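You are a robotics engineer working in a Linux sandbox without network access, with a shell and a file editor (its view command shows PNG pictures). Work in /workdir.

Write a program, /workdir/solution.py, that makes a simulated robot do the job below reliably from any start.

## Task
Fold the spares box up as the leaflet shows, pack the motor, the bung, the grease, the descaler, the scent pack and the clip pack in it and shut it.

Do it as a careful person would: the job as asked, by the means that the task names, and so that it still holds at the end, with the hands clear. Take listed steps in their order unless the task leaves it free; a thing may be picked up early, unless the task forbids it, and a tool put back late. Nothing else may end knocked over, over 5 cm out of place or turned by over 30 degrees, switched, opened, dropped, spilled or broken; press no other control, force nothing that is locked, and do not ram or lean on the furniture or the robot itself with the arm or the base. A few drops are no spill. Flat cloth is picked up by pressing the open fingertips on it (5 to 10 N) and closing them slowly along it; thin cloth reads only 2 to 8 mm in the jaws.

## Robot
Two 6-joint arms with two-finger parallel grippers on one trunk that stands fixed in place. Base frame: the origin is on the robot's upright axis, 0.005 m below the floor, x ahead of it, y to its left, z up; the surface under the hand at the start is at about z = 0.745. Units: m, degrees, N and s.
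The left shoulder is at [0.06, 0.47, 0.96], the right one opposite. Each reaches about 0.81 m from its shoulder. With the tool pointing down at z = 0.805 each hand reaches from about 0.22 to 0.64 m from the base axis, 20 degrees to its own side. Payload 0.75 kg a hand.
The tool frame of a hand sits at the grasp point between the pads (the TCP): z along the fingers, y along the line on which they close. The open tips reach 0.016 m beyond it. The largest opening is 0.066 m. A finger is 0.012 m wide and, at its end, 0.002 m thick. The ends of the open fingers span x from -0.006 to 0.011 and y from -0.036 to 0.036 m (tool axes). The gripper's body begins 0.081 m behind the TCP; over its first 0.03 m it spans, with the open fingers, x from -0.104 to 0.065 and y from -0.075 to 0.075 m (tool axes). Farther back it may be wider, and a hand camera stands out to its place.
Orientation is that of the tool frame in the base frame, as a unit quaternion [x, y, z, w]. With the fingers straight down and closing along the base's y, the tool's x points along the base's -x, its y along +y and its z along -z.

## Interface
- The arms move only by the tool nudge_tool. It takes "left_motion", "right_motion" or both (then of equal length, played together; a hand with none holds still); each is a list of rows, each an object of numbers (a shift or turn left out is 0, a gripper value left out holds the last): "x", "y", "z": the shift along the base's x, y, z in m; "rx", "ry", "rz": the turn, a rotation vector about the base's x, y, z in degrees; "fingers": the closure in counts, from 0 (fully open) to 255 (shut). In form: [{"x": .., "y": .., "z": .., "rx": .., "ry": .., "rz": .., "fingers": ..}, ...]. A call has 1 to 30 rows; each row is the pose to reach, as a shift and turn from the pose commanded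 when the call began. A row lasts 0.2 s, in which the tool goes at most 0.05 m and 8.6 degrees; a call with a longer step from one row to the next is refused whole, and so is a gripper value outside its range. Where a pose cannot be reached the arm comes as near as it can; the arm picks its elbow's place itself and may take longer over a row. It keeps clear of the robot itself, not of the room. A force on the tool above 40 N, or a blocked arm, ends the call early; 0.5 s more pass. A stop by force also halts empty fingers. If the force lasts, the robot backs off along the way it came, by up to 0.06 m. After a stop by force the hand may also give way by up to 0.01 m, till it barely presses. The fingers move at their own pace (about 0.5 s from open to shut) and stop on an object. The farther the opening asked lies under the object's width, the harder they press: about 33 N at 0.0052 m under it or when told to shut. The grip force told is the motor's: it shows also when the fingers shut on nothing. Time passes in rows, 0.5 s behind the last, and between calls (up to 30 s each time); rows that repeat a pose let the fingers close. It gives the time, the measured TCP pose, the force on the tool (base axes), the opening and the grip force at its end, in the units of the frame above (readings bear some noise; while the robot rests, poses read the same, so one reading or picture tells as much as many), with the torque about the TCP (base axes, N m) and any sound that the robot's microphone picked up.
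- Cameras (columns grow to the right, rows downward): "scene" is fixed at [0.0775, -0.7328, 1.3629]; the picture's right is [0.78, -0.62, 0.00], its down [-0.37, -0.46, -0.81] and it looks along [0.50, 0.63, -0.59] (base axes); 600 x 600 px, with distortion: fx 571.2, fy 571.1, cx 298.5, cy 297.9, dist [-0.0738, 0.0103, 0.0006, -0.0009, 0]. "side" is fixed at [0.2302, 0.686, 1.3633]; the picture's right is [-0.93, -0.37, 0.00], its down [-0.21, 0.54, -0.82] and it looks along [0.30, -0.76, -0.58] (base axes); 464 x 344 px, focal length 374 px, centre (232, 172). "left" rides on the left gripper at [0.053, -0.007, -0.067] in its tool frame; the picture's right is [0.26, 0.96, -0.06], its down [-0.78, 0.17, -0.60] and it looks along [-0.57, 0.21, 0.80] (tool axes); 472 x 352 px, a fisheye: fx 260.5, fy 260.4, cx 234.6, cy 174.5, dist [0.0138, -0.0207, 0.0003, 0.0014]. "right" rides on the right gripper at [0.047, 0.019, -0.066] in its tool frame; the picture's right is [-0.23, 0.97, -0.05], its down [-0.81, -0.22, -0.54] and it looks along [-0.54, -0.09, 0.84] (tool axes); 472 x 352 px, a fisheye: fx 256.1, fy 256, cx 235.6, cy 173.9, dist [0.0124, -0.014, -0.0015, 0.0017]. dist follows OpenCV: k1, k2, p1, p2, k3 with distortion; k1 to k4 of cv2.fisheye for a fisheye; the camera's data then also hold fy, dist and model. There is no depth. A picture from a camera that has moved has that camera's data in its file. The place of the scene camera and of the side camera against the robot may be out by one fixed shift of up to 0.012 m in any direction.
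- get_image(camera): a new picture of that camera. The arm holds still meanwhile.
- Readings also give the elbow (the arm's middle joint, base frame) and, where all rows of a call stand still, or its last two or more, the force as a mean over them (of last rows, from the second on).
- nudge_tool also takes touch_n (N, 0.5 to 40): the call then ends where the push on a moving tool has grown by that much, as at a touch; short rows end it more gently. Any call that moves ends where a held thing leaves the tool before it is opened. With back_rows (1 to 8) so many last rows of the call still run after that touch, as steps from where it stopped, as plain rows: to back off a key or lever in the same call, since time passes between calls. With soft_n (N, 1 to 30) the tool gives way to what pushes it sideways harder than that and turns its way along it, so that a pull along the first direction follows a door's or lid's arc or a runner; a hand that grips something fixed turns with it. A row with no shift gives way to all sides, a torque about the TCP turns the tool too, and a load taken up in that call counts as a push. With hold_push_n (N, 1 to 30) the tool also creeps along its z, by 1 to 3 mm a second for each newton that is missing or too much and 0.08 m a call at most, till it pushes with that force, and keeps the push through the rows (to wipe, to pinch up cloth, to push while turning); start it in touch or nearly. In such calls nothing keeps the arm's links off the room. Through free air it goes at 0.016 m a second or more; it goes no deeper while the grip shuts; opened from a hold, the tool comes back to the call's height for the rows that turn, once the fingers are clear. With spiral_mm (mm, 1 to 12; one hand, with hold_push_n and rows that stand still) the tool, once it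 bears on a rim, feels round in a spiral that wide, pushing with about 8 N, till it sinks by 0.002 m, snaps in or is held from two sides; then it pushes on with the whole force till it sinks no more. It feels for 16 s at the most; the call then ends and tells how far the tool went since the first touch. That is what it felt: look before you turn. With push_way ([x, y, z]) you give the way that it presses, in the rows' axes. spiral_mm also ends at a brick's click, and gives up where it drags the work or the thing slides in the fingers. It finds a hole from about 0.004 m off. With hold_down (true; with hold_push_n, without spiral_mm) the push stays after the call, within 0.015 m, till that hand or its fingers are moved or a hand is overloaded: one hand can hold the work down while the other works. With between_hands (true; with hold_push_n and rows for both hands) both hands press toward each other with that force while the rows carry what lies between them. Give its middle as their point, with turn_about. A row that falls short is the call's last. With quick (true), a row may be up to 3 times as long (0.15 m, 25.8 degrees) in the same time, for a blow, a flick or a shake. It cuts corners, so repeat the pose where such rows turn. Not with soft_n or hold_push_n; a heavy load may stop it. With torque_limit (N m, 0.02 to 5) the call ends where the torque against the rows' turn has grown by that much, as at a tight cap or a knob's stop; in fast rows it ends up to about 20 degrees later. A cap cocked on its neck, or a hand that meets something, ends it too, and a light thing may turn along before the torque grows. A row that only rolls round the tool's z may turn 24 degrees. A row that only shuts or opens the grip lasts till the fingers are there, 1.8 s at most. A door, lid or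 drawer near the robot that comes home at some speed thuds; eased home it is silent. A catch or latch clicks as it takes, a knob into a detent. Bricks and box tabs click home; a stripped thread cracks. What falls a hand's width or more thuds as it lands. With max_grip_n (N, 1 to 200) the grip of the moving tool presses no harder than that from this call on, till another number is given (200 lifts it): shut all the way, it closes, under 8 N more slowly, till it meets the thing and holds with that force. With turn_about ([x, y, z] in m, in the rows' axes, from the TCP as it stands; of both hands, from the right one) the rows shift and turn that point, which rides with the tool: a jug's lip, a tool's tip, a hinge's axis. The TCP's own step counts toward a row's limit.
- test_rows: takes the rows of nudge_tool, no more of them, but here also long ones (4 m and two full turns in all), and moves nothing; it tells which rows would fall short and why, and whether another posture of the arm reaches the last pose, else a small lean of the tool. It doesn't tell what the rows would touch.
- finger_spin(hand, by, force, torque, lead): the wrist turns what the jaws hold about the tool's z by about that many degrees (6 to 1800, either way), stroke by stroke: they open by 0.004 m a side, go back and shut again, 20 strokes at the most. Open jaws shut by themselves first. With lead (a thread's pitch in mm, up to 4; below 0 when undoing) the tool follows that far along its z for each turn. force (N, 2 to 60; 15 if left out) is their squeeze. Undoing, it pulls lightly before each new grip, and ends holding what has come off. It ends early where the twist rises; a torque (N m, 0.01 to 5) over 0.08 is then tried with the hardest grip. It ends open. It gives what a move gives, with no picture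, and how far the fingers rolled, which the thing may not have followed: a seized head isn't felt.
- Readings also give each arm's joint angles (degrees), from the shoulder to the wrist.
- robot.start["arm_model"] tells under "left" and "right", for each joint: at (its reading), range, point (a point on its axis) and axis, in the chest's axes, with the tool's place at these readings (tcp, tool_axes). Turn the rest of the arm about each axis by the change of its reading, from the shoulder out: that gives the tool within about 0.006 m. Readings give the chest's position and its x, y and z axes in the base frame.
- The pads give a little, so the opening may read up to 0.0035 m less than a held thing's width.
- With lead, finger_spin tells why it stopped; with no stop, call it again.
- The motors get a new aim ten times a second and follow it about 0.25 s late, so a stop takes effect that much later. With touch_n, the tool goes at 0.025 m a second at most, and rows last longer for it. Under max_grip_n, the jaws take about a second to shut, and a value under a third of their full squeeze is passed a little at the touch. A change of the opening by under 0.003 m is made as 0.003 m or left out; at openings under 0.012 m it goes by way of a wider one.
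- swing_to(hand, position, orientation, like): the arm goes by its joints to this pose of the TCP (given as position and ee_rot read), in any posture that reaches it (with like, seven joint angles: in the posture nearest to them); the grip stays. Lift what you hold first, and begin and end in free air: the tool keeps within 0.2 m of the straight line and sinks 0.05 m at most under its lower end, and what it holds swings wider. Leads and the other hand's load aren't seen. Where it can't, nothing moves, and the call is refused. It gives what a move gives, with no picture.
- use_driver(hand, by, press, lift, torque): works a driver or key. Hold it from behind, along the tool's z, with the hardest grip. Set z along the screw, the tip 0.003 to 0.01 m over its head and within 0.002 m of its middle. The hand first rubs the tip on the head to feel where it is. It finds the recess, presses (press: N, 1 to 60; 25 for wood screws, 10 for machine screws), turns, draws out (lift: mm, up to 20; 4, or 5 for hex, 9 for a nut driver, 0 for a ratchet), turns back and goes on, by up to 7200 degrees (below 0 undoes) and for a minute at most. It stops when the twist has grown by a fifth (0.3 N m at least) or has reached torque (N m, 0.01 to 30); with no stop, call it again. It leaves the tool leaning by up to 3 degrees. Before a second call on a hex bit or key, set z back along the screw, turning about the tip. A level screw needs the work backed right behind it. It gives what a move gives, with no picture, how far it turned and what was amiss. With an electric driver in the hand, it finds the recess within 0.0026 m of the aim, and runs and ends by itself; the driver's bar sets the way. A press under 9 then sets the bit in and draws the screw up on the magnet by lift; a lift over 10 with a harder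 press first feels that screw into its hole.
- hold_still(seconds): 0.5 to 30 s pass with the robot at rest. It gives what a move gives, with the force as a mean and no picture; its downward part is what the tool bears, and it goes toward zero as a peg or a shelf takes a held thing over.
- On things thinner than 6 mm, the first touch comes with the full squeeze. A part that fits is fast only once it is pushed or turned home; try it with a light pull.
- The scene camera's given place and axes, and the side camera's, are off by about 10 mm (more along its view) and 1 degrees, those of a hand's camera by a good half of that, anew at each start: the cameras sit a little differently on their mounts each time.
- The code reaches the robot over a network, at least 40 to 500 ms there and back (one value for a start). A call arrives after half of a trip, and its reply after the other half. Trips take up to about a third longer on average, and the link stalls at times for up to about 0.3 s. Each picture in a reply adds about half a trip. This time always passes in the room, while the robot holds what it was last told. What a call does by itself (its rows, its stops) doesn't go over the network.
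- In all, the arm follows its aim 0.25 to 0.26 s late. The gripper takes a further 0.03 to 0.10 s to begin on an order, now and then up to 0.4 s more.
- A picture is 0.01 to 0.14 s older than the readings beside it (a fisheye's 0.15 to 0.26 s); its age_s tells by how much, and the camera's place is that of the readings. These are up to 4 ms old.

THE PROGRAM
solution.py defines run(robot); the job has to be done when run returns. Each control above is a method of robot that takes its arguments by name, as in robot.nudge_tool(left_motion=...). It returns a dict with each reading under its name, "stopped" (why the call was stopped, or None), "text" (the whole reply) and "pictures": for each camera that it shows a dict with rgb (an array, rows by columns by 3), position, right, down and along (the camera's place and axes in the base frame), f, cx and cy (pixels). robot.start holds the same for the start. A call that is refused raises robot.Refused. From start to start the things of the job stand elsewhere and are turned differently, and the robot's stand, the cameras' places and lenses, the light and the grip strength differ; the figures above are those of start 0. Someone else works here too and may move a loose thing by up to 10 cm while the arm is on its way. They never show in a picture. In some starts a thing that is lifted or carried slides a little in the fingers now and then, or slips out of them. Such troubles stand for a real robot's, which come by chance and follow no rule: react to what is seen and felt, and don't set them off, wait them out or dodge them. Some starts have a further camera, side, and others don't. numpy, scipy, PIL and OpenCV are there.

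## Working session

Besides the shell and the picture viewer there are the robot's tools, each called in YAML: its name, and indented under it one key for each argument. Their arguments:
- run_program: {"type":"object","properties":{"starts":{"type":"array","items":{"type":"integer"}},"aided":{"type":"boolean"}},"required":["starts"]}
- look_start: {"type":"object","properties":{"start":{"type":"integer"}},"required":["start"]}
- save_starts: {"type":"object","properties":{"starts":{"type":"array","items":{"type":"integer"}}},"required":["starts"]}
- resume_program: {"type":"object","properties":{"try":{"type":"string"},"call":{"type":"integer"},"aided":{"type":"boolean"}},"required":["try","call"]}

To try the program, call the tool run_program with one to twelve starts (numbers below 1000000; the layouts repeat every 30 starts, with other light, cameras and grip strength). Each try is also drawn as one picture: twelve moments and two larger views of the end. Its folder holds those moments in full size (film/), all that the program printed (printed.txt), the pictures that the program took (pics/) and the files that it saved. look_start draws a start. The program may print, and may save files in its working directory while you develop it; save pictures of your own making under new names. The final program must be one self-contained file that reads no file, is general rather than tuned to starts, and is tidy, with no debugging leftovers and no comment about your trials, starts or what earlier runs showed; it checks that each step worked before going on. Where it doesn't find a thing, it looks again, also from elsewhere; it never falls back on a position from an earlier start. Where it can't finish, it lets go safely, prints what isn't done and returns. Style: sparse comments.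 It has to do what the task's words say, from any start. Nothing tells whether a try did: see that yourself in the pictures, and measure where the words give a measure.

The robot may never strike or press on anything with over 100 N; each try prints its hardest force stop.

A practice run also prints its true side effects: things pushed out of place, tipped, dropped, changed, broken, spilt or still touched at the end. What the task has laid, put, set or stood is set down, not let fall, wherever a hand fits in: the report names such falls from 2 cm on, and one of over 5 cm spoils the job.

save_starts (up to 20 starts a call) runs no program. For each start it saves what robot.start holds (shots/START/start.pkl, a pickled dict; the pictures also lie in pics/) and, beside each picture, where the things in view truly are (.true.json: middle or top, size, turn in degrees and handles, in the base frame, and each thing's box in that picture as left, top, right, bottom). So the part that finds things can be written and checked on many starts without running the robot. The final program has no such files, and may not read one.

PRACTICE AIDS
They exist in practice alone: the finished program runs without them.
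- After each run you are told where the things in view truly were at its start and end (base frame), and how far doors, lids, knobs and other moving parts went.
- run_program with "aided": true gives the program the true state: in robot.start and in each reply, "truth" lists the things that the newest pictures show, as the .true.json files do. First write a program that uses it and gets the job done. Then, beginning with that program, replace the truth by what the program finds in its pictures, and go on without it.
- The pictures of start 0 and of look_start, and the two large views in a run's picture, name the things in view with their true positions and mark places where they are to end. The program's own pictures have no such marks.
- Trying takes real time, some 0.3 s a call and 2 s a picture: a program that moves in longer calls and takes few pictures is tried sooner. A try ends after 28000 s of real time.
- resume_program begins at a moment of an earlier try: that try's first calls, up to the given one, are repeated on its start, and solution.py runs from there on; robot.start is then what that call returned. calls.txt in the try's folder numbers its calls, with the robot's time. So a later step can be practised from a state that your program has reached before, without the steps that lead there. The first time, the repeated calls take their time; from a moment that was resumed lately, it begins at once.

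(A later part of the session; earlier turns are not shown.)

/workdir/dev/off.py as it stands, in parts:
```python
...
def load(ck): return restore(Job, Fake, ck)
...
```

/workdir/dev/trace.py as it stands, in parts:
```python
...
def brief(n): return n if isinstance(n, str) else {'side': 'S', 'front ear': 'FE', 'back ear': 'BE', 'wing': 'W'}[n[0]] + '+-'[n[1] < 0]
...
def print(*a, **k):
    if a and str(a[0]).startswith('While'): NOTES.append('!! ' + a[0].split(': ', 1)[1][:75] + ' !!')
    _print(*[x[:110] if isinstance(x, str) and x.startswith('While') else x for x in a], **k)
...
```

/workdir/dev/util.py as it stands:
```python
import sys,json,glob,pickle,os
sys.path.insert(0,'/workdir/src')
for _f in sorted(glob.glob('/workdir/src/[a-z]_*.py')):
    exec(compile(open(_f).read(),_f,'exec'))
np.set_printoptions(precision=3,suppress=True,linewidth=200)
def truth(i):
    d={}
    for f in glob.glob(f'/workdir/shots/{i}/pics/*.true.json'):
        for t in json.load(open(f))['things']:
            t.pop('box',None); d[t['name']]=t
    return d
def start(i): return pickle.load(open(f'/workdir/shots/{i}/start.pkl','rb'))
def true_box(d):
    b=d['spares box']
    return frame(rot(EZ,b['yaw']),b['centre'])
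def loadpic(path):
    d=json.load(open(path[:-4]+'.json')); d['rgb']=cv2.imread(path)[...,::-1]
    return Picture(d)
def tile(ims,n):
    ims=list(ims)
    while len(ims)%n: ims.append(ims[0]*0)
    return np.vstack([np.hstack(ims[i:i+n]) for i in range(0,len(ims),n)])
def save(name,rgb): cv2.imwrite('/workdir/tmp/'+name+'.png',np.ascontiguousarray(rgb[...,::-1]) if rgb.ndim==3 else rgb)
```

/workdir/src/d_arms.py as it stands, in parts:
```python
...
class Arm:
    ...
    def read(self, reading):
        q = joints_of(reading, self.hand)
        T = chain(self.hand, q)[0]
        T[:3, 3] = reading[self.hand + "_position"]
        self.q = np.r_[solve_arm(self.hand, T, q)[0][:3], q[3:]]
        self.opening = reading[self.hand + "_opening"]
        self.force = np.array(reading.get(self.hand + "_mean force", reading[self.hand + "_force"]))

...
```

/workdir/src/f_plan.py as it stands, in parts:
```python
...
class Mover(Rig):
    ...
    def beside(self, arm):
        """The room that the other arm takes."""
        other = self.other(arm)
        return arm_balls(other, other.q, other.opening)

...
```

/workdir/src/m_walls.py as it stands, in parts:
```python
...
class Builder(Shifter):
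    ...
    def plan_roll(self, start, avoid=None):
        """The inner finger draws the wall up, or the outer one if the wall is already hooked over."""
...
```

```bash
cd /workdir && cat src/g_survey.py; cat dev/off.py dev/sm.py; cat dev/x.py; nproc
```

```text
TABLE_GRID = Grid((0.1, -0.8), (1.0, 0.8), 3 * MM)
LEAFLET_WIDTH, LEAFLET_HEIGHT, LEAFLET_LEAN = 0.42, 0.3, 18
TINT_WEIGHTS = np.float32([1, 1, 0.25])


def bearing(arm, point):
    d = point - arm.shoulder
    return np.degrees(np.arctan2(d[1], d[0]))


def tints(picture):
    """Per pixel the logarithms of red over green, of blue over green, and of the brightness."""
    return np.log(blur(picture.rgb, 0.8) + 4) @ np.float32([[1, 0, 1 / 3], [-1, -1, 1 / 3], [0, 1, 1 / 3]])


def unlike(tint, other, weights=TINT_WEIGHTS):
    return np.linalg.norm((tint - other) * weights, axis=-1)


def behind_stand(eye, ways):
    """Whether the robot's stand cuts off these downward lines of sight."""
    return eye[..., 0] + ways[..., 0] * np.maximum(eye[..., 2] - STAND_TOP, 0) / np.maximum(-ways[..., 2], 1e-3) < STAND_FRONT


def mosaic(pictures, images, points):
    """The mean of the images at points on the table, in favour of near and steep views, and its weight."""
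    total, weights = 0, 1e-6
    for picture, image in zip(pictures, images):
        uv, ways = picture.project(points), points - picture.pose[:3, 3]
        clear = (sample(picture.clear, uv) > 0.99) & ~behind_stand(picture.pose[:3, 3], ways)
        weight = (clear * ways[..., 2] ** 4 / (ways ** 2).sum(-1) ** 3)[..., None]
        total, weights = total + weight * sample(image, uv), weights + weight
    return (total / weights).astype(np.float32), weights[..., 0]


def rectangle_depth(cells, points):
    """How far the points lie within the rectangle that the cells fill, though with gaps."""
    axes = rot(EZ, cv2.minAreaRect(np.float32(cells))[2])[:2, :2]
    cells, points, depths = cells @ axes, points @ axes, []
    for k, sign in ((0, 1), (0, -1), (1, 1), (1, -1)):
        strips = ((cells[:, 1 - k] - cells[:, 1 - k].min()) / 0.02).astype(int)
        depths.append(np.percentile(ndimage.maximum(sign * cells[:, k], strips, np.unique(strips)), 80) - sign * points[..., k])
    return np.min(depths, 0)


class Surveyor(Mover):
    """Finds the blank, calibrates the arms and cameras on it, and maps the table."""

    def find_blank(self, pictures):
        for box, _, picture in sorted(((*spot_blank(p), p) for p in pictures), key=lambda s: -s[1]):
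            if fit_blank(picture, inv(box) @ picture.pose, 20):
                self.scene.box = box
                return True
        return False

    def calibration_views(self, arm, count):
        """Varied postures from which the hand camera sees much of the blank's outline."""
        lens, options = arm.camera, []
        outline = apply(self.scene.box, OUTLINE[0])
        for _ in range(6000):
            target = apply(self.scene.box, [0, 0.06, 0]) + self.random.normal(0, [0.04, 0.07, 0])
            R = pointing(bearing(arm, target) + self.random.uniform(-80, 80), self.random.uniform(0, 55),
                         self.random.uniform(-180, 180))
            sight = R @ unit([-0.72, 0, 0.7])
            if sight[2] > -0.5:
                continue
            eye = target + sight * self.random.uniform(0.17, 0.3) / sight[2]
            T = frame(R, eye - R @ arm.mount[:3, 3])
            q, spare = arm.solve(T)
            if posture_margin(q, spare) < 0.4 or abs(q[3]) > 1.5 or T[2, 3] < self.scene.table + 0.1:
                continue
            uv = lens.project(outline, T @ arm.mount)
            free = lens.inside(uv, 15) & ((uv[:, 1] < 0.8 * lens.c[1]) | (abs(uv[:, 0] - lens.c[0]) < lens.w / 6))
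            if (free & ~behind_stand(eye, outline - eye)).sum() > 140 and self.clearance(arm, [q], MAX_OPENING)[0] > 0.05:
                options.append(q)
            if len(options) >= 80:
                break
        if len(options) < count:
            raise Trouble("the box cannot be viewed")
        options, scale = np.array(options), np.array([2, 2, 2, 1, 1.5, 0.6])
        chosen = [options[np.argmax([arm.tool(q)[2, 3] - arm.tool(q)[2, 2] * 0.2 for q in options])]]
        while len(chosen) < count:
            chosen.append(options[np.min([np.linalg.norm((options - q) * scale, axis=1) for q in chosen], 0).argmax()])
        views = [chosen.pop(0)]
        while chosen:
            views.append(chosen.pop(int(np.argmin([np.abs(q - views[-1]).max() for q in chosen]))))
        return views

    def calibrate_arms(self):
        """Find the arms' errors and the table's height; gives the pictures that were taken."""
        sightings, pictures, arms = [], [], list(self.arms.values())
        for arm in arms:
            self.park(self.other(arm))
            own = 0
            for q in self.calibration_views(arm, 11):
                self.travel(arm, arm.tool(q), MAX_OPENING)
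                picture = self.look(arm)
                pictures.append(picture)
                fit = fit_blank(picture, inv(self.scene.box) @ picture.pose, 20) if own else None
                fit = fit or fit_blank(picture, inv(spot_blank(picture)[0]) @ picture.pose)
                fit = fit or fit_blank(picture, inv(self.scene.box) @ picture.pose, 45)
                if fit:
                    sightings.append((picture, *fit))
                    own += 1
                    if own in (1, 3, 6):
                        self.scene.box = calibrate(arms, self.scene.box, sightings)[0]
            if own < 7:
                raise Trouble("the %s camera did not make out the flat box" % arm.hand)
        self.scene.box, misses = calibrate(arms, self.scene.box, sightings)
        if np.sort(misses)[-3] > 3 or max(abs(arm.errors / ERROR_SPREAD).max() for arm in arms) > 4.5:
            raise Trouble("the views of the flat box do not agree")
        self.scene.table = self.scene.box[2, 3] - HALF_CARD * MM
        for picture in pictures:
            picture.pose = picture.arm.tool(picture.q) @ picture.arm.lens()
        return pictures

    def shown(self, arm, poses, points):
        """For each tool pose, the share of the points that neither the fingers nor the other arm hide."""
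        lenses = poses @ arm.lens()
        clear = sample(np.float32(arm.clear), arm.camera.pixels(apply(inv(lenses), points)))
        lines = points + np.multiply.outer([0.1, 0.25, 0.4, 0.6], lenses[:, None, :3, 3] - points)
        return (clear * (ball_gaps(lines, 0.01, *self.beside(arm)) > 0).all(0)).mean(1)

    def view(self, arm, target, distance, merit=lambda sights: -4 * sights[:, 2], wanted=None):
        """A picture of the target and the wanted points from about that far; merit rates the lines of sight."""
        eye = arm.lens()[:3, 3]
        sights = ORIENTATIONS @ unit(TIP + 0.008 * EZ - eye)
        R, sights = ORIENTATIONS[sights[:, 2] < -0.5], sights[sights[:, 2] < -0.5]
        R, sights, spans = np.tile(R, (2, 1, 1)), np.tile(sights, (2, 1)), np.repeat([1, 1.25], len(R))
        eyes = target - sights * distance * spans[:, None]
        poses = frame(R, eyes - R @ eye)
        q, spare = arm.solve(poses)
        scores = (merit(sights) - 2.5 * spans - 0.5 * np.abs((q - arm.q) * [2, 2, 2, 1, 1, 1]).max(1) - 0.15 * q[:, 3] ** 2
                  - 100 * (posture_margin(q, spare) < 0.4) - 30 * np.maximum(0, STAND_FRONT - eyes[:, 0]))
        best = np.argsort(-scores)[:500]
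        scores = scores[best] + 100 * np.minimum(self.clearance(arm, q[best], MAX_OPENING), 0.05)
        if wanted is not None:
            scores += 5 * self.shown(arm, poses[best], wanted)
        self.travel(arm, poses[best[scores.argmax()]], MAX_OPENING)
        return self.look(arm)

    def overview(self, thorough=False):
        pictures, spots = [], [(0.6, 0.12), (0.6, 0.42), (0.36, 0.42)] + [(0.38, 0.12)] * thorough
        for arm in reversed(self.arms.values()):
            self.park(self.other(arm))
            for spot in self.random.normal(spots, 0.015):
                pictures.append(self.view(arm, np.append(spot * [1, SIDE[arm.hand]], self.scene.table), 0.33))
        return pictures

    def learn_colours(self, arm, pictures):
        """How card and table look to this hand's camera, and which of its pixels the open fingers hide."""
        images, tones = [tints(p) for p in pictures], []
        for out in (-0.012, 0.015):
            points = apply(self.scene.box, OUTLINE[0] + out * OUTLINE[1])
            points = points[points[:, 0] > np.percentile(points[:, 0], 40)]
            seen = np.vstack([sample(image, p.project(points)) for p, image in zip(pictures, images)])
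            tones.append(np.median(seen[seen[:, 2] > np.percentile(seen[:, 2], 80) - 0.5], 0))
        arm.card, arm.table = tones
        shown = np.sum([np.min([unlike(image, tone, [1, 1, 0.2]) for tone in tones], 0) < 0.1 for image in images], 0)
        dark = np.median([image[..., 2] for image in images], 0) < arm.card[2] - 0.35
        hidden = patches(grown(grown((shown == 0) & dark, -1), 3), 400)
        arm.clear = patches(~grown(hidden, 3), hidden.size / 4)

    def develop(self, picture):
        """Add the tints, and the pixels that no arm hides."""
        picture.tint, picture.clear = tints(picture), picture.arm.clear.astype(np.float32)
        centres, radii = arm_balls(self.other(picture.arm), *picture.other)
        local = apply(inv(picture.pose), centres)
        sizes = picture.f[0] * np.arctan((radii + 8 * MM) / np.linalg.norm(local, axis=1)) * 1.15
        for uv, size in zip(picture.pixels(local)[local[:, 2] > 0], sizes[local[:, 2] > 0]):
            cv2.circle(picture.clear, (int(uv[0]), int(uv[1])), int(size) + 1, 0, -1)
        return picture

    def map_table(self, pictures):
        """Find the table's outline and the leaflet that stands on it."""
        grid = TABLE_GRID
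        top, weight = mosaic(pictures, [p.tint - p.arm.table for p in pictures], grid.points(self.scene.table))
        green = (unlike(top, 0, [1, 1, 0.1]) < 0.14) & (weight > 0.02)
        green = patches(grown(grown(green, -2), 2), 4000)
        if not green.any():
            raise Trouble("the table was not made out")
        self.scene.inland = rectangle_depth(grid.xy[green], grid.xy)
        white = (~green & (top[..., 2] > 0.15) & (self.scene.inland > 0)).astype(np.float32)
        white[self.scene.gaps(grid.points(self.scene.table), np.zeros(1), only=PANELS) < 5 * MM] = 0
        patch, best = Grid((-0.27, -0.27), (0.271, 0.271), grid.cell), (0.5, None)
        for yaw in range(-40, 41, 2):
            x, y = np.moveaxis(patch.xy @ rot(EZ, yaw)[:2, :2], -1, 0)
            foot, around = ((x > -m) & (x < 0.05) & (abs(y) < LEAFLET_WIDTH / 2 + m) for m in (0, 0.03))
            around &= ~foot
            scores = cv2.filter2D(white, -1, foot / foot.sum() - around / around.sum())
            if scores.max() > best[0]:
                best = scores.max(), flat(*grid.xy.reshape(-1, 2)[scores.argmax()], self.scene.table, yaw)
        if best[1] is not None:
            half = LEAFLET_WIDTH / 2 + 0.01
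            self.scene.blocks = {"leaflet": (best[1] @ frame(rot(EY, LEAFLET_LEAN)), [-0.004, -half, 0],
                                             [0.35, half, LEAFLET_HEIGHT])}
exec(open('/workdir/dev/util.py').read())
for _f in ('harness','trace','why'): exec(open(f'/workdir/dev/{_f}.py').read())
np.set_printoptions(precision=1,suppress=True,linewidth=200)
class Fake: start=start(21); n=0
def load(ck): return restore(Job, Fake, ck)
def looks(run,first=0,last=99999):
    _register()
    return [dict(_pk.load(open(f,'rb')),n=int(f[-8:-4]),run=run) for f in sorted(glob.glob(f'/workdir/runs/{run}/look_*.pkl')) if first<=int(f[-8:-4])<=last]
def wire(im,p,box,angles,colour=(255,255,0),k=1):
    F=panel_frames(angles)
    for name,(_,_,_,o) in PANELS.items():
        rim=np.linspace(o,np.roll(o,-1,0),6,endpoint=False,axis=1).reshape(-1,2)
        uv=(p.project(apply(box@F[name],np.insert(rim,2,0,1)))+.5)*k-.5
        cv2.polylines(im,[np.round(uv*16).astype(np.int32)],True,colour,1,cv2.LINE_AA,4)
    return im
import sys,glob,re,collections
USUAL=dict(start=1,lift_side=4,draw_side=2,crimp=6,turn_ear=4,crease_ear=4,raise_front=1,roll_front=1,lock_front=1,raise_back=1,pack=6,turn_panel=3,lift_lid=1,shut_lid=1)
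for d in sorted(glob.glob('/workdir/runs/%s*/trace.txt'%sys.argv[1])):
    L=open(d).read().splitlines(); c=collections.Counter(l.split()[1] for l in L)
    print('==',d.split('/')[-2],*['%s:%d'%kv for kv in c.items() if USUAL.get(kv[0])!=kv[1]])
    last=None
    for l in L:
        m=re.search(r' \[(-?\d+) (-?\d+) (-?\d+)\]',l); p=[int(x) for x in m.groups()] if m else last
        jump=last and max(abs(p[0]-last[0]),abs(p[1]-last[1]),3*abs((p[2]-last[2]+180)%360-180))>12 and not re.search('push_|drag_',l); last=p
        e=re.search(r'ERR\[(.*?)\]',l); err=e and max(abs(int(x)) for x in e[1].split())>3
        low=[x for x in re.findall(r' f(0\.\d+)',l) if float(x)<.78] or [x for x in re.findall(r' [LR](-[\d.]+)',l) if float(x)<-2.7 and 'roll' not in l]
        if '!!' in l or jump or err or low: print('  ',l[:170])
def experiment(robot):
    go(robot, minutes=50)
2
```

```bash
cd /workdir && cat dev/trace.py dev/dry.py dev/ed.py; wc -l dev/harness.py
```

```text
NAMES = {'front wall': 'front', 'wall top': 'rim', 'inner wall': 'inner', 'back wall': 'back', 'lid': 'lid', 'lid flap': 'flap'}
for _w, _s in (('left', -1), ('right', 1)):
    NAMES.update({_w + ' side': ('side', _s), _w + ' front ear': ('front ear', _s), _w + ' back ear': ('back ear', _s), _w + ' lid wing': ('wing', _s)})
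def brief(n): return n if isinstance(n, str) else {'side': 'S', 'front ear': 'FE', 'back ear': 'BE', 'wing': 'W'}[n[0]] + '+-'[n[1] < 0]
LOUD = []; NOTES = []; SHOWN = {}; STOP = []
_look = Rig.look
def _recorded_look(job, arm):
    seen = {}
    if job.robot.truth and {'inspect'} & {f.name for f in _tb.extract_stack()}:
        for c in {'scene', 'side'} & set(job.cameras):
            job.robot.get_image(camera=c); seen.update(job.robot.fresh)
    p = _look(job, arm)
    job.robot.fresh = {**seen, **job.robot.fresh}
    n = job.robot.base + job.robot.n
    _register()
    _pk.dump(dict(picture=p, truth=job.robot.fresh, all=dict(job.robot.truth), scene=job.scene, arms=job.arms, G=getattr(job, 'G', None),
                  stack=[f.name for f in _tb.extract_stack()][-7:-1], names=getattr(job, 'inspecting', None)), open('look_%04d.pkl' % n, 'wb'))
    return p
Rig.look = _recorded_look
_inspect = Tracker.inspect
def _traced_inspect(job, arm, *names, **k):
    job.inspecting = names; return _inspect(job, arm, *names, **k)
Tracker.inspect = _traced_inspect
_begin = Folder.begin
def _traced_begin(job, s, exact=False):
    NOTES.append('%s%.1f' % (s.arm.hand[0].upper(), s.score)); _begin(job, s, exact)
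Folder.begin = _traced_begin
def true_pose(job):
    b = job.robot.truth['spares box']; return flat(*b['centre'], b['yaw'])
class Halt(Exception): pass
_attempt = Job.attempt
def _traced_act(job, action, *args):
    n = job.robot.base + job.robot.n
    checkpoint(job, n, True)
    if action.__name__ in STOP or _time.time() > DEADLINE[0]: print('halt at', n); raise Halt
    NOTES.clear()
    tag = '#%d %s %s' % (n, action.__name__, ' '.join('%.0f' % a if isinstance(a, (int, float)) else brief(getattr(a, 'name', getattr(a, 'hand', a))) for a in args))
    try:
        return _attempt(job, action, *args)
    finally:
        tr = job.robot.truth; out = []
        if tr and not hasattr(job, 'G') and job.place is not None: job.G = job.scene.box @ inv(true_pose(job))
        for k, name in NAMES.items():
            a, t = job.scene.angles[name], tr[k]['now'] if k in tr else job.scene.angles[name]
            if max(abs(a - SHOWN.get(name, (0, 0))[0]), abs(t - SHOWN.get(name, (0, 0))[1])) > 2.5:
                SHOWN[name] = a, t; out.append('%s=%.0f' % (brief(name), a) + ('(%.0f)' % t if abs(a - t) > 1.5 else ''))
        if job.scene.box is not None:
            B = job.scene.box; out.insert(0, '[%.0f %.0f %.0f]' % (*B[:2, 3] / MM, heading(B)))
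            if hasattr(job, 'G') and 'spares box' in tr:
                D = inv(job.G @ true_pose(job)) @ B
                if np.linalg.norm(D[:2, 3]) > 2 * MM or abs(heading(D)) > 1.3: out.insert(1, 'ERR[%.0f %.0f %.0f]' % (*D[:2, 3] / MM, heading(D)))
        _print(tag, *NOTES, *out, file=open('trace.txt', 'a'))
        if LOUD: print(tag, *NOTES, *out)
Job.attempt = _traced_act
_print = print
def print(*a, **k):
    if a and str(a[0]).startswith('While'): NOTES.append('!! ' + a[0].split(': ', 1)[1][:75] + ' !!')
    _print(*[x[:110] if isinstance(x, str) and x.startswith('While') else x for x in a], **k)
_read_box = read_box
def read_box(sights, *a):
    r = _read_box(sights, *a)
    if r[2] < 0.88: NOTES.append('f%.2f' % r[2])
    return r
DEADLINE = [1e18]
def go(robot, ck=None, stop=(), minutes=45, prepare=lambda job: None):
    LOUD[:] = [1] * bool(ck); STOP[:] = stop; DEADLINE[0] = _time.time() + minutes * 60
    if isinstance(ck, list):
        ck = min(ck, key=lambda c: sum(abs(a.q - joints_of(robot.start, h)).sum() for h, a in restore(Job, robot, c).arms.items()))
    job = restore(Job, robot, ck) if ck else Job(robot)
    job.cameras = getattr(job, 'cameras', list(robot.start['pictures']) if not ck else ['scene'])
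    prepare(job)
    try:
        print('DONE' if job.work() else 'NOT DONE'); Job.attempt = _attempt; job.stand_back()
    except Halt: pass
    finally: print('end call', robot.base + robot.n, 'sim', job.reply['time_s'])
    return job
WATCH = []
_send = Rig.send
def _watched_send(job, aims, openings=None, **o):
    _send(job, aims, openings, **o)
    st = [f.name for f in _tb.extract_stack()]
    if WATCH and any(w in st for w in WATCH) and 'travel' not in st and 'settle' not in st:
        job.robot.get_image(camera='scene'); out = []
        for k, name in NAMES.items():
            if k in job.robot.fresh and abs(job.robot.fresh[k]['now'] - SEEN.get(name, 0)) > 1:
                SEEN[name] = job.robot.fresh[k]['now']; out.append('%s=%.0f' % (brief(name), SEEN[name]))
        arm = next(iter(aims)); D = inv(job.scene.box) @ job.G @ true_pose(job)
        print('   ', job.robot.base + job.robot.n, arm.hand[0], st[-2], 'o%.0f g%.0f' % (arm.opening / MM, job.reply[arm.hand + '_gripper_force']), '[%.0f %.0f %.0f]' % (*D[:2, 3] / MM, heading(D)), *out)
SEEN = {}
Rig.send = _watched_send
"""Kinematic dry run: python3 dev/dry.py LAYOUT[:x,y,yaw] ... ; env V=1 verbose, UNTIL=label, FROM=..."""
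exec(open('/workdir/dev/util.py').read())
import time, traceback
np.set_printoptions(precision=1,suppress=True,linewidth=200)
V=int(os.environ.get('V',0)); UNTIL=os.environ.get('UNTIL'); notes=[]; clock=[0]
def send(self, aims, openings=None, **o):
    clock[0]+=0.8+0.2*max(len(a.bridged(q,None)) for a,q in aims.items())
    for arm, qs in aims.items():
        m=posture_margin(*solve_arm(arm.hand,chain(arm.hand,np.array(qs))[0],np.array(qs)))
        if m[-1]<-0.1: notes.append('posture%s%.1f'%(arm.hand[0],m.min()))
        arm.told = qs[-1]; arm.q = qs[-1] + arm.lag(qs[-1], arm.way)
        if openings and arm in openings:
            arm.asked = np.ravel(openings[arm])[-1]; arm.opening=arm.asked or (0.035 if o.get('max_grip_n')==10 else 0.0084 if arm.holds=='front' else 0.0023 if arm.holds else 0)
        c,r=arm_balls(arm,np.array(qs),arm.opening); oth=self.other(arm)
        g=ball_gaps(c,r,*arm_balls(oth,oth.q,oth.opening)).min()
        if g<0.008 and len(aims)==1: notes.append('arms%d'%(g*1000))
Rig.send=send; STIFFNESS=STIFFNESS*1e3
Rig.look=lambda s,a:None; Arm.learn_lag=lambda s,m:None
def check_thing(self,arm,thing): self.view(arm,thing.pose[:3,3]+EZ*THING_LEVEL,0.2,lambda s:-8*s[:,2]); return True
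Finder.check_thing=check_thing; Finder.still_there=lambda *a:True
Sight=lambda *a:None; read_box=lambda s,box,angles,*a:(box,angles,1); Tracker.confirm=lambda *a:None; Surveyor.develop=lambda s,p:p
_begin=Folder.begin
def begin(self,s,exact=False):
    R = self.scene.box[:3, :3].T @ s.poses[-1][:3, :3]; z = R[:, 2]; az, tilt = np.degrees(np.arctan2(z[1], z[0])), np.degrees(np.arccos(-z[2])); r = pointing(az, tilt, 0).T @ R
    notes.append('%s%.1f'%(s.arm.hand[0].upper(),s.score)+(' (%.0f,%.0f,%.0f)'%(az,tilt,np.degrees(np.arctan2(r[1,0],r[0,0]))) if V else '')); _begin(self,s,exact)
Folder.begin=begin
class Done(Exception): pass
def act(self,action,*args):
    if self.doing==UNTIL: raise Done
    if action==self.lock_front: self.clicks=2
    t=time.time(); notes.clear(); tag=action.__name__+','.join(str(getattr(a,'name',a))[:16] for a in args[:1]).replace("'",'').replace(' ','')
    try: action(*args)
    except Trouble as e:
        print('\n  FAIL',tag,e,[f.name for f in traceback.extract_tb(e.__traceback__)][1:],notes)
        globals()['failed']=self,action,args; raise Done
    if action==self.push_blank:
        self.scene.box=between(self.before,self.scene.box,rng.normal(1,0.1))@flat(*rng.normal(0,0.003,2),0,rng.normal(0,1)); tag='push>%.0f'%misplacement(self.scene.box,self.place)
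    self.before=self.scene.box
    if V or any(not n[0].isupper() or float(n[1:])<-1.5 for n in notes) or 'drag' in tag: print(tag,*notes,*(['%.1fs'%(time.time()-t)] if V else []),end='\n' if V else '; ',flush=True)
    return True
Job.attempt=act; Arm.clear=np.ones((352,472),bool)
def setup(spec):
    i=int(spec.split(':')[0]); d=truth(i)
    class Fake: start=start(i)
    job=Job(Fake); sc=job.scene; sc.box=true_box(d); sc.table=sc.box[2,3]-0.0016
    g=TABLE_GRID; P=g.points(sc.table); green=np.zeros(g.shape,bool)
    for p in Fake.start['pictures'].values():
        p=Picture(p); t=sample(p.rgb,p.project(P)).astype(int); green|=(t[...,1]*2>1.1*(t[...,0]+t[...,2])+3)&(t[...,1]>1.03*t[...,0])&(apply(inv(p.pose),P)[...,2]>0.1)
    green=patches(grown(grown(green,-2),2),2000); sc.inland=rectangle_depth(g.xy[green],g.xy)
    F=flat(max(0.62,apply(sc.box,OUTLINE[0])[:,0].max()+0.03,*[d[k]['centre'][0]+0.06 for k in KINDS if abs(d[k]['centre'][1])<0.25]),0,sc.table,0)
    sc.blocks={'leaflet':(F@frame(rot(EY,18)),[-0.004,-0.22,0],[0.35,0.22,0.3])}
    sc.things=[Thing(k,flat(*d[k]['centre'][:2],sc.table,d[k]['yaw']),np.array(KINDS[k][0])*MM,KINDS[k][1]) for k in KINDS]
    if ':' in spec:
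        x,y,yaw=map(float,spec.split(':')[1].split(',')); sc.box=flat(x*MM,y*MM,sc.box[2,3],yaw); sc.inland+=1
    job.choose_place(); job.before=sc.box
    if ':' in spec:
        job.place=job.first_place=sc.box
        for t,(x,y) in zip(sc.things,[(.4,-.4),(.5,-.4),(.45,-.5),(.4,.52),(.5,.52),(.6,.45)]): t.pose[:2,3]=x,y; t.pose[:3,:3]=np.eye(3)
    return job
rng=np.random.default_rng(0)
if __name__=='__main__':
  for spec in sys.argv[1:]:
    job=setup(spec); t=time.time(); clock[0]=0
    print('==',spec,'x%.0f/%.0f'%(job.first_place[0,3]/MM,job.place[0,3]/MM),'miss %.0f'%misplacement(job.scene.box,job.place),end=': ')
    try: job.work()
    except Done: pass
    print('| %.0f s cpu, %.0f s sim'%(time.time()-t,clock[0]))
def sub(path, a, b, n=1):
    path='/workdir/'+path; s=open(path).read(); assert a in s, (path, a); open(path,'w').write(s.replace(a,b) if n==0 else s.replace(a,b,n))
def cut(path, a, b, new=''):
    path='/workdir/'+path; s=open(path).read(); i=s.index(a); j=s.index(b,i+1) if b else len(s); open(path,'w').write(s[:i]+new+s[j:]); return s[i:j]
93 dev/harness.py
```

```bash
cd /workdir && cut -c1-170 runs/067_start37/trace.txt | tail -32; cat dev/why.py; cat dev/harness.py | head -95
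```

```text
#230 crimp S- 156 R-2.3 [420 5 -179] S-=77
#243 crimp S- 156 R-1.5 [417 3 -179] S-=82 FE-=-1
#252 turn_ear FE- R-0.8 L-0.1 [417 4 -179] FE-=53
#263 crease_ear FE- 154 L-0.4 [417 5 -179] S-=76 FE-=91
#273 turn_ear FE+ L-0.1 [417 5 -179] FE-=87 FE+=53
#279 crease_ear FE+ 154 L-0.3 [417 4 -179] S+=80 FE+=83
#289 turn_ear BE- L-0.9 R-0.1 [417 4 -179] BE-=55
#304 crease_ear BE- 164 R-1.2 [416 4 -179] BE-=92
#313 turn_ear BE+ R-0.1 [417 4 -179] BE+=54
#319 crease_ear BE+ 164 R-0.3 [417 5 -179] BE+=93
#328 raise_front  R-0.4 L-0.8 [418 0 180] front=40 S+=89
#346 roll_front  R-7.1 !! there is no room for the hand !! [419 1 180] S-=89 S+=86
#358 recover  [422 1 180] inner=3 S-=84
#364 roll_front  R-2.9 !! there is no room for the hand !! [421 2 180] S-=89
#372 recover  [421 2 179] S-=84
#378 roll_front  R-2.6 !! there is no room for the hand !! [421 2 179] S-=89
#386 recover  [423 1 179] S-=84 FE-=91 BE+=90
#392 roll_front  R-2.5 !! there is no room for the hand !! [422 1 179] S-=89
#400 recover  [423 1 179] S-=84
#406 roll_front  R-2.4 !! there is no room for the hand !! [423 2 179] S-=89
#414 recover  [424 0 178] front=38 S-=84
#420 roll_front  R-2.1 !! there is no room for the hand !! [424 0 178] S-=89 FE-=87
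#428 recover  [426 -2 178] S-=84 BE-=89
#434 roll_front  R-2.0 !! there is no room for the hand !! [426 -2 178] S-=89
#442 recover  [426 -3 177] S-=84
#448 drag_box  R-0.0 [406 4 180]
#459 roll_front  R-1.2 !! there is no room for the hand !! [407 4 180] S-=89 FE-=85
#467 recover  [407 3 180] S-=84 FE-=87
#473 roll_front  R-1.1 !! there is no room for the hand !! [407 3 179] S-=89
#481 recover  [407 3 179] S-=84
#487 roll_front  R-1.1 !! there is no room for the hand !! [407 3 179] S-=89 FE-=90
#495 recover  [407 2 179] S-=84
_choose=Mover.choose
def explain(self, arm, paths, merit, opening, states=None, touched=(), finger=0, avoid=None, floor=-np.inf):
    r=_choose(self, arm, paths, merit, opening, states, touched, finger, avoid, floor)
    if not len(paths): print('  why: no paths'); return r
    q, spare = arm.solve(paths, arm.solve(paths[:, paths.shape[1] // 2])[0][:, None]); pm=posture_margin(q, spare)
    i=r[0] if r[0] is not None else np.argmax(np.minimum(pm.min(1),0.5)*10+merit)
    print('  why',r,'merit %.1f'%merit[i],'posture',pm[i],np.degrees(q[i,pm[i].argmin()]).round())
    names=['table','stand',*self.scene.blocks,*PANELS,*self.scene.things]
    for k in range(paths.shape[1]):
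        b=arm_balls(arm,q[i,k],np.broadcast_to(opening,paths.shape[1])[k])
        g=np.array([self.scene.gaps(*b,states and states[k],touched,finger,[m for m in names if m!=n]) for n in names]+([(ball_gaps(*b,*avoid)-12*MM)*COMFORT/(25*MM)] if avoid else []))/COMFORT
        a,c=np.unravel_index(g.argmin(),g.shape)
        if g.min()<0.7: print('     step',k,getattr((names+['other arm'])[a],'name',(names+['other arm'])[a]),'ball',c,round(g.min(),2))
    return r
def why(on=True): Mover.choose=explain if on else _choose
import pickle as _pk, time as _time, traceback as _tb


class Logged:
    def __init__(self, robot):
        self._r = robot; self.start = robot.start; self.Refused = robot.Refused
        self.log = [('start', {}, self._strip(robot.start))]; self.truth = {}; self.n = 0
        self._note(robot.start)

    def _strip(self, r):
        r = dict(r); r['pictures'] = {c: {k: v for k, v in p.items() if k != 'rgb'} for c, p in r.get('pictures', {}).items()}
        return r

    def _note(self, r):
        if r.get('pictures'):
            self.fresh = {t['name'].replace('spares box ', ''): t for t in r.get('truth') or []}
            self.truth.update(self.fresh)

    def __getattr__(self, name):
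        f = getattr(self._r, name)
        def g(**kw):
            self.n += 1
            try:
                r = f(**kw)
            except self.Refused as e:
                self.log.append((name, kw, {'refused': str(e)})); print('REFUSED', self.n, name, e); raise
            self.log.append((name, kw, self._strip(r))); self._note(r)
            return r
        return g


def run(robot):
    r = Logged(robot); t = _time.time()
    np.set_printoptions(precision=1, suppress=True, linewidth=200)
    try:
        experiment(r)
    except Exception:
        print(''.join(l for l in _tb.format_exc().splitlines(True)[7:] if '^^' not in l and '~~' not in l))
    finally:
        _pk.dump(r.log, open('log.pkl', 'wb'))
        print('real time', round(_time.time() - t))


import sys as _sys, types as _types


def _register():
    m = _sys.modules.setdefault('devstate', _types.ModuleType('devstate'))
    for k, v in list(globals().items()):
        if isinstance(v, type) and v.__module__ in (__name__, 'devstate'):
            v.__module__ = 'devstate'; setattr(m, k, v)


def checkpoint(job, name, quiet=False):
    _register()
    robot = job.robot
    _pk.dump(({k: v for k, v in job.__dict__.items() if k not in ('robot', 'reply')}, robot.base + robot.n), open(f'ck_{name}.pkl', 'wb'))
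    if not quiet: print('CHECKPOINT', name, 'call', robot.base + robot.n)


def restore(cls, robot, path):
    _register()
    job = cls.__new__(cls)
    state, robot.base = _pk.load(open('/workdir/runs/' + path, 'rb'))
    job.__dict__.update(state); job.robot = robot; job.reply = robot.start
    return job


Logged.base = 0


def truth_line(job, cams=('scene',), tag=''):
    seen = {}
    for c in cams:
        job.robot.get_image(camera=c); seen.update(job.robot.fresh)
    b = seen.get('spares box')
    B = job.scene.box
    short = lambda k: ''.join(w[0].upper() if i < len(k.split()) - 1 else w for i, w in enumerate(k.split()))
    print(tag, '#%d' % (job.robot.base + job.robot.n), 'box', b and ((np.array(b['centre']) - B[:3, 3]) * 1000, round(b['yaw'] - np.degrees(np.arctan2(B[1, 0], B[0, 0]))), b['tilt']).__repr__().replace('array', '').replace(' ', ''),
          ' '.join('%s=%.0f' % (short(k), t['now']) for k, t in sorted(seen.items()) if 'now' in t and abs(t['now']) > 0.5 and not (abs(t['now'] - 90) < 2.1 and 'lid' not in k and 'back wall' not in k and getattr(job, 'terse', 0))))
    return seen


def sync_truth(job, seen, offset=(-0.4, 5.6, 1.4)):
    """Aided only: set the scene from the truth."""
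    b = seen.get('spares box')
    if b:
        job.scene.box = frame(rot(EZ, b['yaw'] - 0.7), np.array(b['centre']) - np.array(offset) * MM)
    names = {'front wall': 'front', 'wall top': 'rim', 'inner wall': 'inner', 'back wall': 'back', 'lid': 'lid', 'lid flap': 'flap'}
    for w, s in (('left', -1), ('right', 1)):
        names.update({w + ' side': ('side', s), w + ' front ear': ('front ear', s), w + ' back ear': ('back ear', s), w + ' lid wing': ('wing', s)})
    for k, t in seen.items():
        if k in names: job.scene.angles[names[k]] = t['now']
```

```bash
cd /workdir && export OMP_NUM_THREADS=1 && cat > tmp/t.py <<'E'
exec(open('/workdir/dev/off.py').read())
job=load('067_start37/ck_481.pkl')
print({brief(k):round(v) for k,v in job.scene.angles.items()}, job.aft.holds)
why()
for s in (36,38,40,44):
    print(s); job.plan_roll(s, job.beside(job.fore))
E
python3 tmp/t.py
```

```text
{'bottom': 0, 'front': 37, 'rim': 0, 'inner': 3, 'back': 0, 'lid': 0, 'flap': 0, 'S-': 89, 'FE-': 88, 'BE-': 89, 'W-': 0, 'S+': 86, 'FE+': 85, 'BE+': 90, 'W+': 0} ('side', -1)
36
  why (None, -inf) merit 0.0 posture [2.  2.2 2.1 2.2 2.2 2.  1.8 1.4 1.1 1.1] [-47.  49.  67.  -3.  64. -48.]
     step 0 table ball 0 -1.04
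38
  why (None, -inf) merit 0.0 posture [2.  2.2 2.1 2.2 2.2 2.  1.8 1.4 1.1 1.1] [-47.  49.  67.  -3.  64. -48.]
     step 0 table ball 1 -0.17
40
  why (np.int64(0), np.float64(-0.3652413849433014)) merit 0.0 posture [2.  2.2 2.1 2.2 2.2 2.  1.8 1.4 1.1 1.1] [-47.  49.  67.  -3.  64. -48.]
     step 0 table ball 0 0.69
44
  why (np.int64(0), np.float64(-0.1652662140164448)) merit 0.0 posture [2.1 2.1 2.1 2.2 2.2 2.  1.8 1.4 1.1 1.1] [-47.  49.  67.  -3.  64. -48.]
```

```bash
cd /workdir && cut -c1-190 runs/067_start55/trace.txt | tail -42; ls runs/067_start55/ | head -20; cat dev/vw.py dev/tips.py
```

```text
#206 push_blank  L-0.4 [443 8 4]
#219 push_blank  R-1.9 [428 5 1]
#230 lift_side 1 L-0.8 R-0.1 [429 4 2] FE+=16
#252 lift_side 1 R-1.3 [431 4 2] S+=28 FE+=10
#267 lift_side -1 R-0.0 [431 5 2] FE-=11
#281 lift_side -1 R-0.5 [431 5 2] S-=23 FE-=5 FE+=7
#297 draw_side S- R-0.0 [431 5 2] S-=59
#305 crimp S- 156 L-0.8 [433 6 2] S-=81 FE-=-1
#319 drag_box  L-0.0 [398 -0 -0]
#329 crimp S- 156 L-0.6 [398 -2 -0] S-=86 FE-=-6 BE-=-8
#339 draw_side S+ L-0.8 R-0.6 [398 -4 -0] S+=63
#356 crimp S+ 156 L-1.0 [397 -3 -1] S+=80 FE+=-2
#371 turn_ear FE+ L-0.8 R-0.1 [396 -4 -1] FE+=52
#383 crease_ear FE+ 154 R-0.2 [397 -4 -1] S+=74 FE+=87
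#393 turn_ear FE- R-0.1 [396 -4 -1] FE-=54
#399 crease_ear FE- 154 R-0.3 [397 -4 -1] S-=81 FE-=86
#409 turn_ear BE+ R-0.9 L-0.1 [399 -2 -1] BE+=55
#425 crease_ear BE+ 164 L-0.7 [398 -2 -1] BE+=92
#434 turn_ear BE- L-0.2 [398 -2 -1] BE-=55
#440 crease_ear BE- 164 L-0.3 [397 -2 -1] BE-=93
#451 raise_front  L-0.4 R-0.8 [396 2 -1] front=42 S-=89
#468 roll_front  L-4.6 R-0.6 [387 -8 -2] front=51 rim=52 inner=52 FE-=89 S+=89
#497 roll_front  L-3.1 R-0.4 [361 -29 -7] front=89 rim=80 inner=108
#528 drag_box  L-0.0 [398 -5 -0] BE+=89
#543 raise_back  R-0.0 L-0.3 [401 -3 -1] back=35
#559 pack motor L-0.0 [401 -3 -1]
#582 pack bung R-0.3 [401 -3 -1]
#603 pack grease R-1.4 !! stopped in row 7 (right hand): the held thing left the tool; the commanded  !! [401 -3 -1]
#614 recover  [402 -3 -0] back=32 BE+=92 W+=3
#620 pack grease R-1.2 [402 -3 -0]
#642 pack descaler R-0.0 [402 -3 -0]
#659 pack scent pack L-0.0 !! stopped in row 12 (left hand): the held thing left the tool; the commanded  !! [402 -3 -0]
#672 recover  [403 -2 -0]
#680 pack scent pack L-2.3 [403 -2 -0]
#702 pack clip pack L-4.1 [403 -2 -0]
#722 turn_panel W+ 125 L-1.1 f0.85 [401 -2 -1] W+=60
#733 turn_panel W- 125 L-1.7 f0.85 [402 -0 -1] W-=59
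#744 turn_panel flap 135 L-0.2 [404 -5 -1] back=16 flap=67
#755 crimp W+ 165 L-0.2 [405 -6 -1] front=91 inner=105 back=-0 W+=94
#764 crimp W- 165 L-0.0 [406 -9 -1] FE-=92 W-=95
#774 lift_lid  L-1.3 [409 -9 -1] back=8 S+=91
#785 shut_lid  L-0.3 [405 -18 -1] inner=102 back=84 lid=93 flap=88
calls.txt
ck_0.pkl
ck_119.pkl
ck_138.pkl
ck_157.pkl
ck_170.pkl
ck_187.pkl
ck_196.pkl
ck_206.pkl
ck_219.pkl
ck_230.pkl
ck_252.pkl
ck_267.pkl
ck_281.pkl
ck_297.pkl
ck_305.pkl
ck_319.pkl
ck_329.pkl
ck_339.pkl
ck_356.pkl
exec(open('/workdir/dev/off.py').read())
ims=[]
for a in sys.argv[1:]:
    run,ns=a.split(':')
    for n in ns.split(','):
      for l in looks(run,int(n.split('-')[0]),int(n.split('-')[-1])):
        im=l['picture'].rgb.copy(); cv2.putText(im,'%d %s %s'%(l['n'],l['stack'][-1],l['stack'][-1]=='view' and [brief(x) for x in l['names'] or []]),(4,14),0,.5,(255,255,0),1); ims.append(cv2.resize(im,(400,300),interpolation=cv2.INTER_AREA))
save('a',tile(ims,4))
exec(open('/workdir/dev/off.py').read())
# tips.py RUN ck first last   (call numbers as printed)
run,ck,a,b=sys.argv[1],*map(int,sys.argv[2:5])
job=load(f'{run}/ck_{ck}.pkl'); log=_pk.load(open(f'runs/{run}/log.pkl','rb'))
base=min(int(f.split('_')[-1][:-4]) for f in glob.glob(f'runs/{run}/ck_*.pkl'))
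for i in range(a,b+1):
    n,kw,r=log[i-base]
    if n!='nudge_tool': continue
    for h in SIDE:
        if h+'_motion' in kw or r.get('stopped'):
            arm=job.arms[h]; arm.read(r); T=inv(job.scene.box)@arm.tool()
            tips=[apply(T,[.003,s*arm.opening/2,.016])/MM for s in (-1,1)]
            print(i,'t%.0f'%r['time_s'],h[0],len(kw.get(h+'_motion',[])),*tips,'z',(T[:3,2]*100).round().astype(int),'o%.1f g%.1f'%(arm.opening/MM,r[h+'_gripper_force']),(arm.force@job.scene.box[:3,:3]).round().astype(int),(r.get('stopped') or '')[:60])
```

```bash
cd /workdir && export OMP_NUM_THREADS=1 && python3 dev/vw.py 067_start55:466-530 && python3 dev/tips.py 067_start55 468 474 494
```

```text
474 t1382 r 22 [  -7.1 -354.1  238.6] [ -71.9 -345.   238.3] z [  6  42 -91] o65.5 g0.0 [5 1 0] 
475 t1389 l 30 [ 25.1   0.7 104.3] [41.5 26.3 78.2] z [-16 -65 -74] o40.0 g0.0 [-7  5  2] 
476 t1393 l 16 [81.2 24.3 78. ] [119.6  24.4  66.9] z [-16 -82 -55] o40.0 g0.1 [-9  5  3] 
478 t1396 l 6 [80.3 21.7 37.3] [119.2  21.7  26.2] z [-16 -82 -55] o40.4 g0.7 [-9  5  7] 
479 t1397 l 2 [97.8 19.9 33.2] [99.7 19.9 32.7] z [-16 -82 -54] o1.9 g23.9 [-6  3  6] 
480 t1399 l 6 [89.3 19.5 34.6] [91.2 19.5 34.7] z [  1 -83 -56] o1.9 g24.4 [ 6 -2  3] 
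481 t1404 r 17 [   9.3 -212.     2.3] [   8.8 -167.9   42.2] z [  0  67 -74] o59.5 g0.1 [-4 -3  2] 
482 t1410 r 30 [   7.7 -113.8   61.6] [  7.8 -59.7  85.7] z [  1  41 -91] o59.2 g0.1 [-4 -9  4] 
483 t1414 r 11 [  8.  -88.1  35.7] [  8.1 -42.   42.2] z [  0  14 -99] o46.5 g0.0 [-6 -7  6] 
484 t1415 l 4 [91.5 18.5 34.3] [93.4 18.5 34.3] z [ -2 -82 -57] o1.9 g24.6 [-7  5 12] 
485 t1418 l 0 [91.4 18.6 34.1] [93.3 18.6 34.1] z [ -2 -82 -57] o1.9 g24.1 [2 2 2] stopped in row 6 (right hand): the held thing left the tool;
485 t1418 r 6 [  9.  -82.5  26.3] [  9.  -55.1  26.6] z [   1    1 -100] o27.4 g3.0 [1 4 3] stopped in row 6 (right hand): the held thing left the tool;
486 t1419 l 1 [91.2 18.5 34.2] [93.1 18.5 34.1] z [ -2 -82 -57] o1.9 g24.0 [-3 -2  8] 
486 t1419 r 1 [  8.7 -82.9  25.9] [  8.8 -55.6  26.1] z [   1    1 -100] o27.3 g2.4 [1 0 9] 
487 t1422 r 11 [  6.8 -85.8  30.5] [  6.6 -53.4  22.5] z [  0 -24 -97] o33.4 g4.1 [ -5 -10   3] 
488 t1425 l 0 [94.  20.4 34.6] [95.9 20.4 34.5] z [ -1 -83 -56] o1.9 g24.3 [-4 -2  9] stopped in row 8 (right hand): the held thing left the tool;
488 t1425 r 8 [  7.9 -83.5  31.1] [  7.9 -57.4  25.1] z [  2 -22 -97] o26.8 g4.0 [ 8 10  0] stopped in row 8 (right hand): the held thing left the tool;
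489 t1426 l 1 [93.8 17.8 34.5] [95.7 17.8 34.4] z [ -2 -82 -57] o1.9 g24.3 [-6  8  6] 
489 t1426 r 1 [  9.8 -87.7  31. ] [ 10.  -61.8  25. ] z [  0 -23 -97] o26.6 g3.4 [3 7 3] 
490 t1429 r 8 [  9.9 -86.3  28.2] [ 10.1 -64.8  25. ] z [  0 -15 -99] o21.7 g6.2 [3 7 6] 
491 t1431 r 8 [ 10.2 -85.1  28. ] [ 10.4 -66.2  26.9] z [   1   -6 -100] o18.9 g18.5 [2 5 8] 
492 t1434 r 9 [ 10.2 -85.3  28.1] [ 10.3 -68.8  28.2] z [   0    1 -100] o16.5 g23.4 [ 0  2 11] 
493 t1437 r 10 [ 10.6 -84.9  27.9] [ 10.7 -68.1  26.8] z [   0   -7 -100] o16.9 g24.3 [ -9 -10  18] 
494 t1440 r 9 [ 11.  -93.   19.6] [ 11.2 -62.6  19.8] z [   0    1 -100] o30.4 g0.1 [ 6  9 -1] 
```

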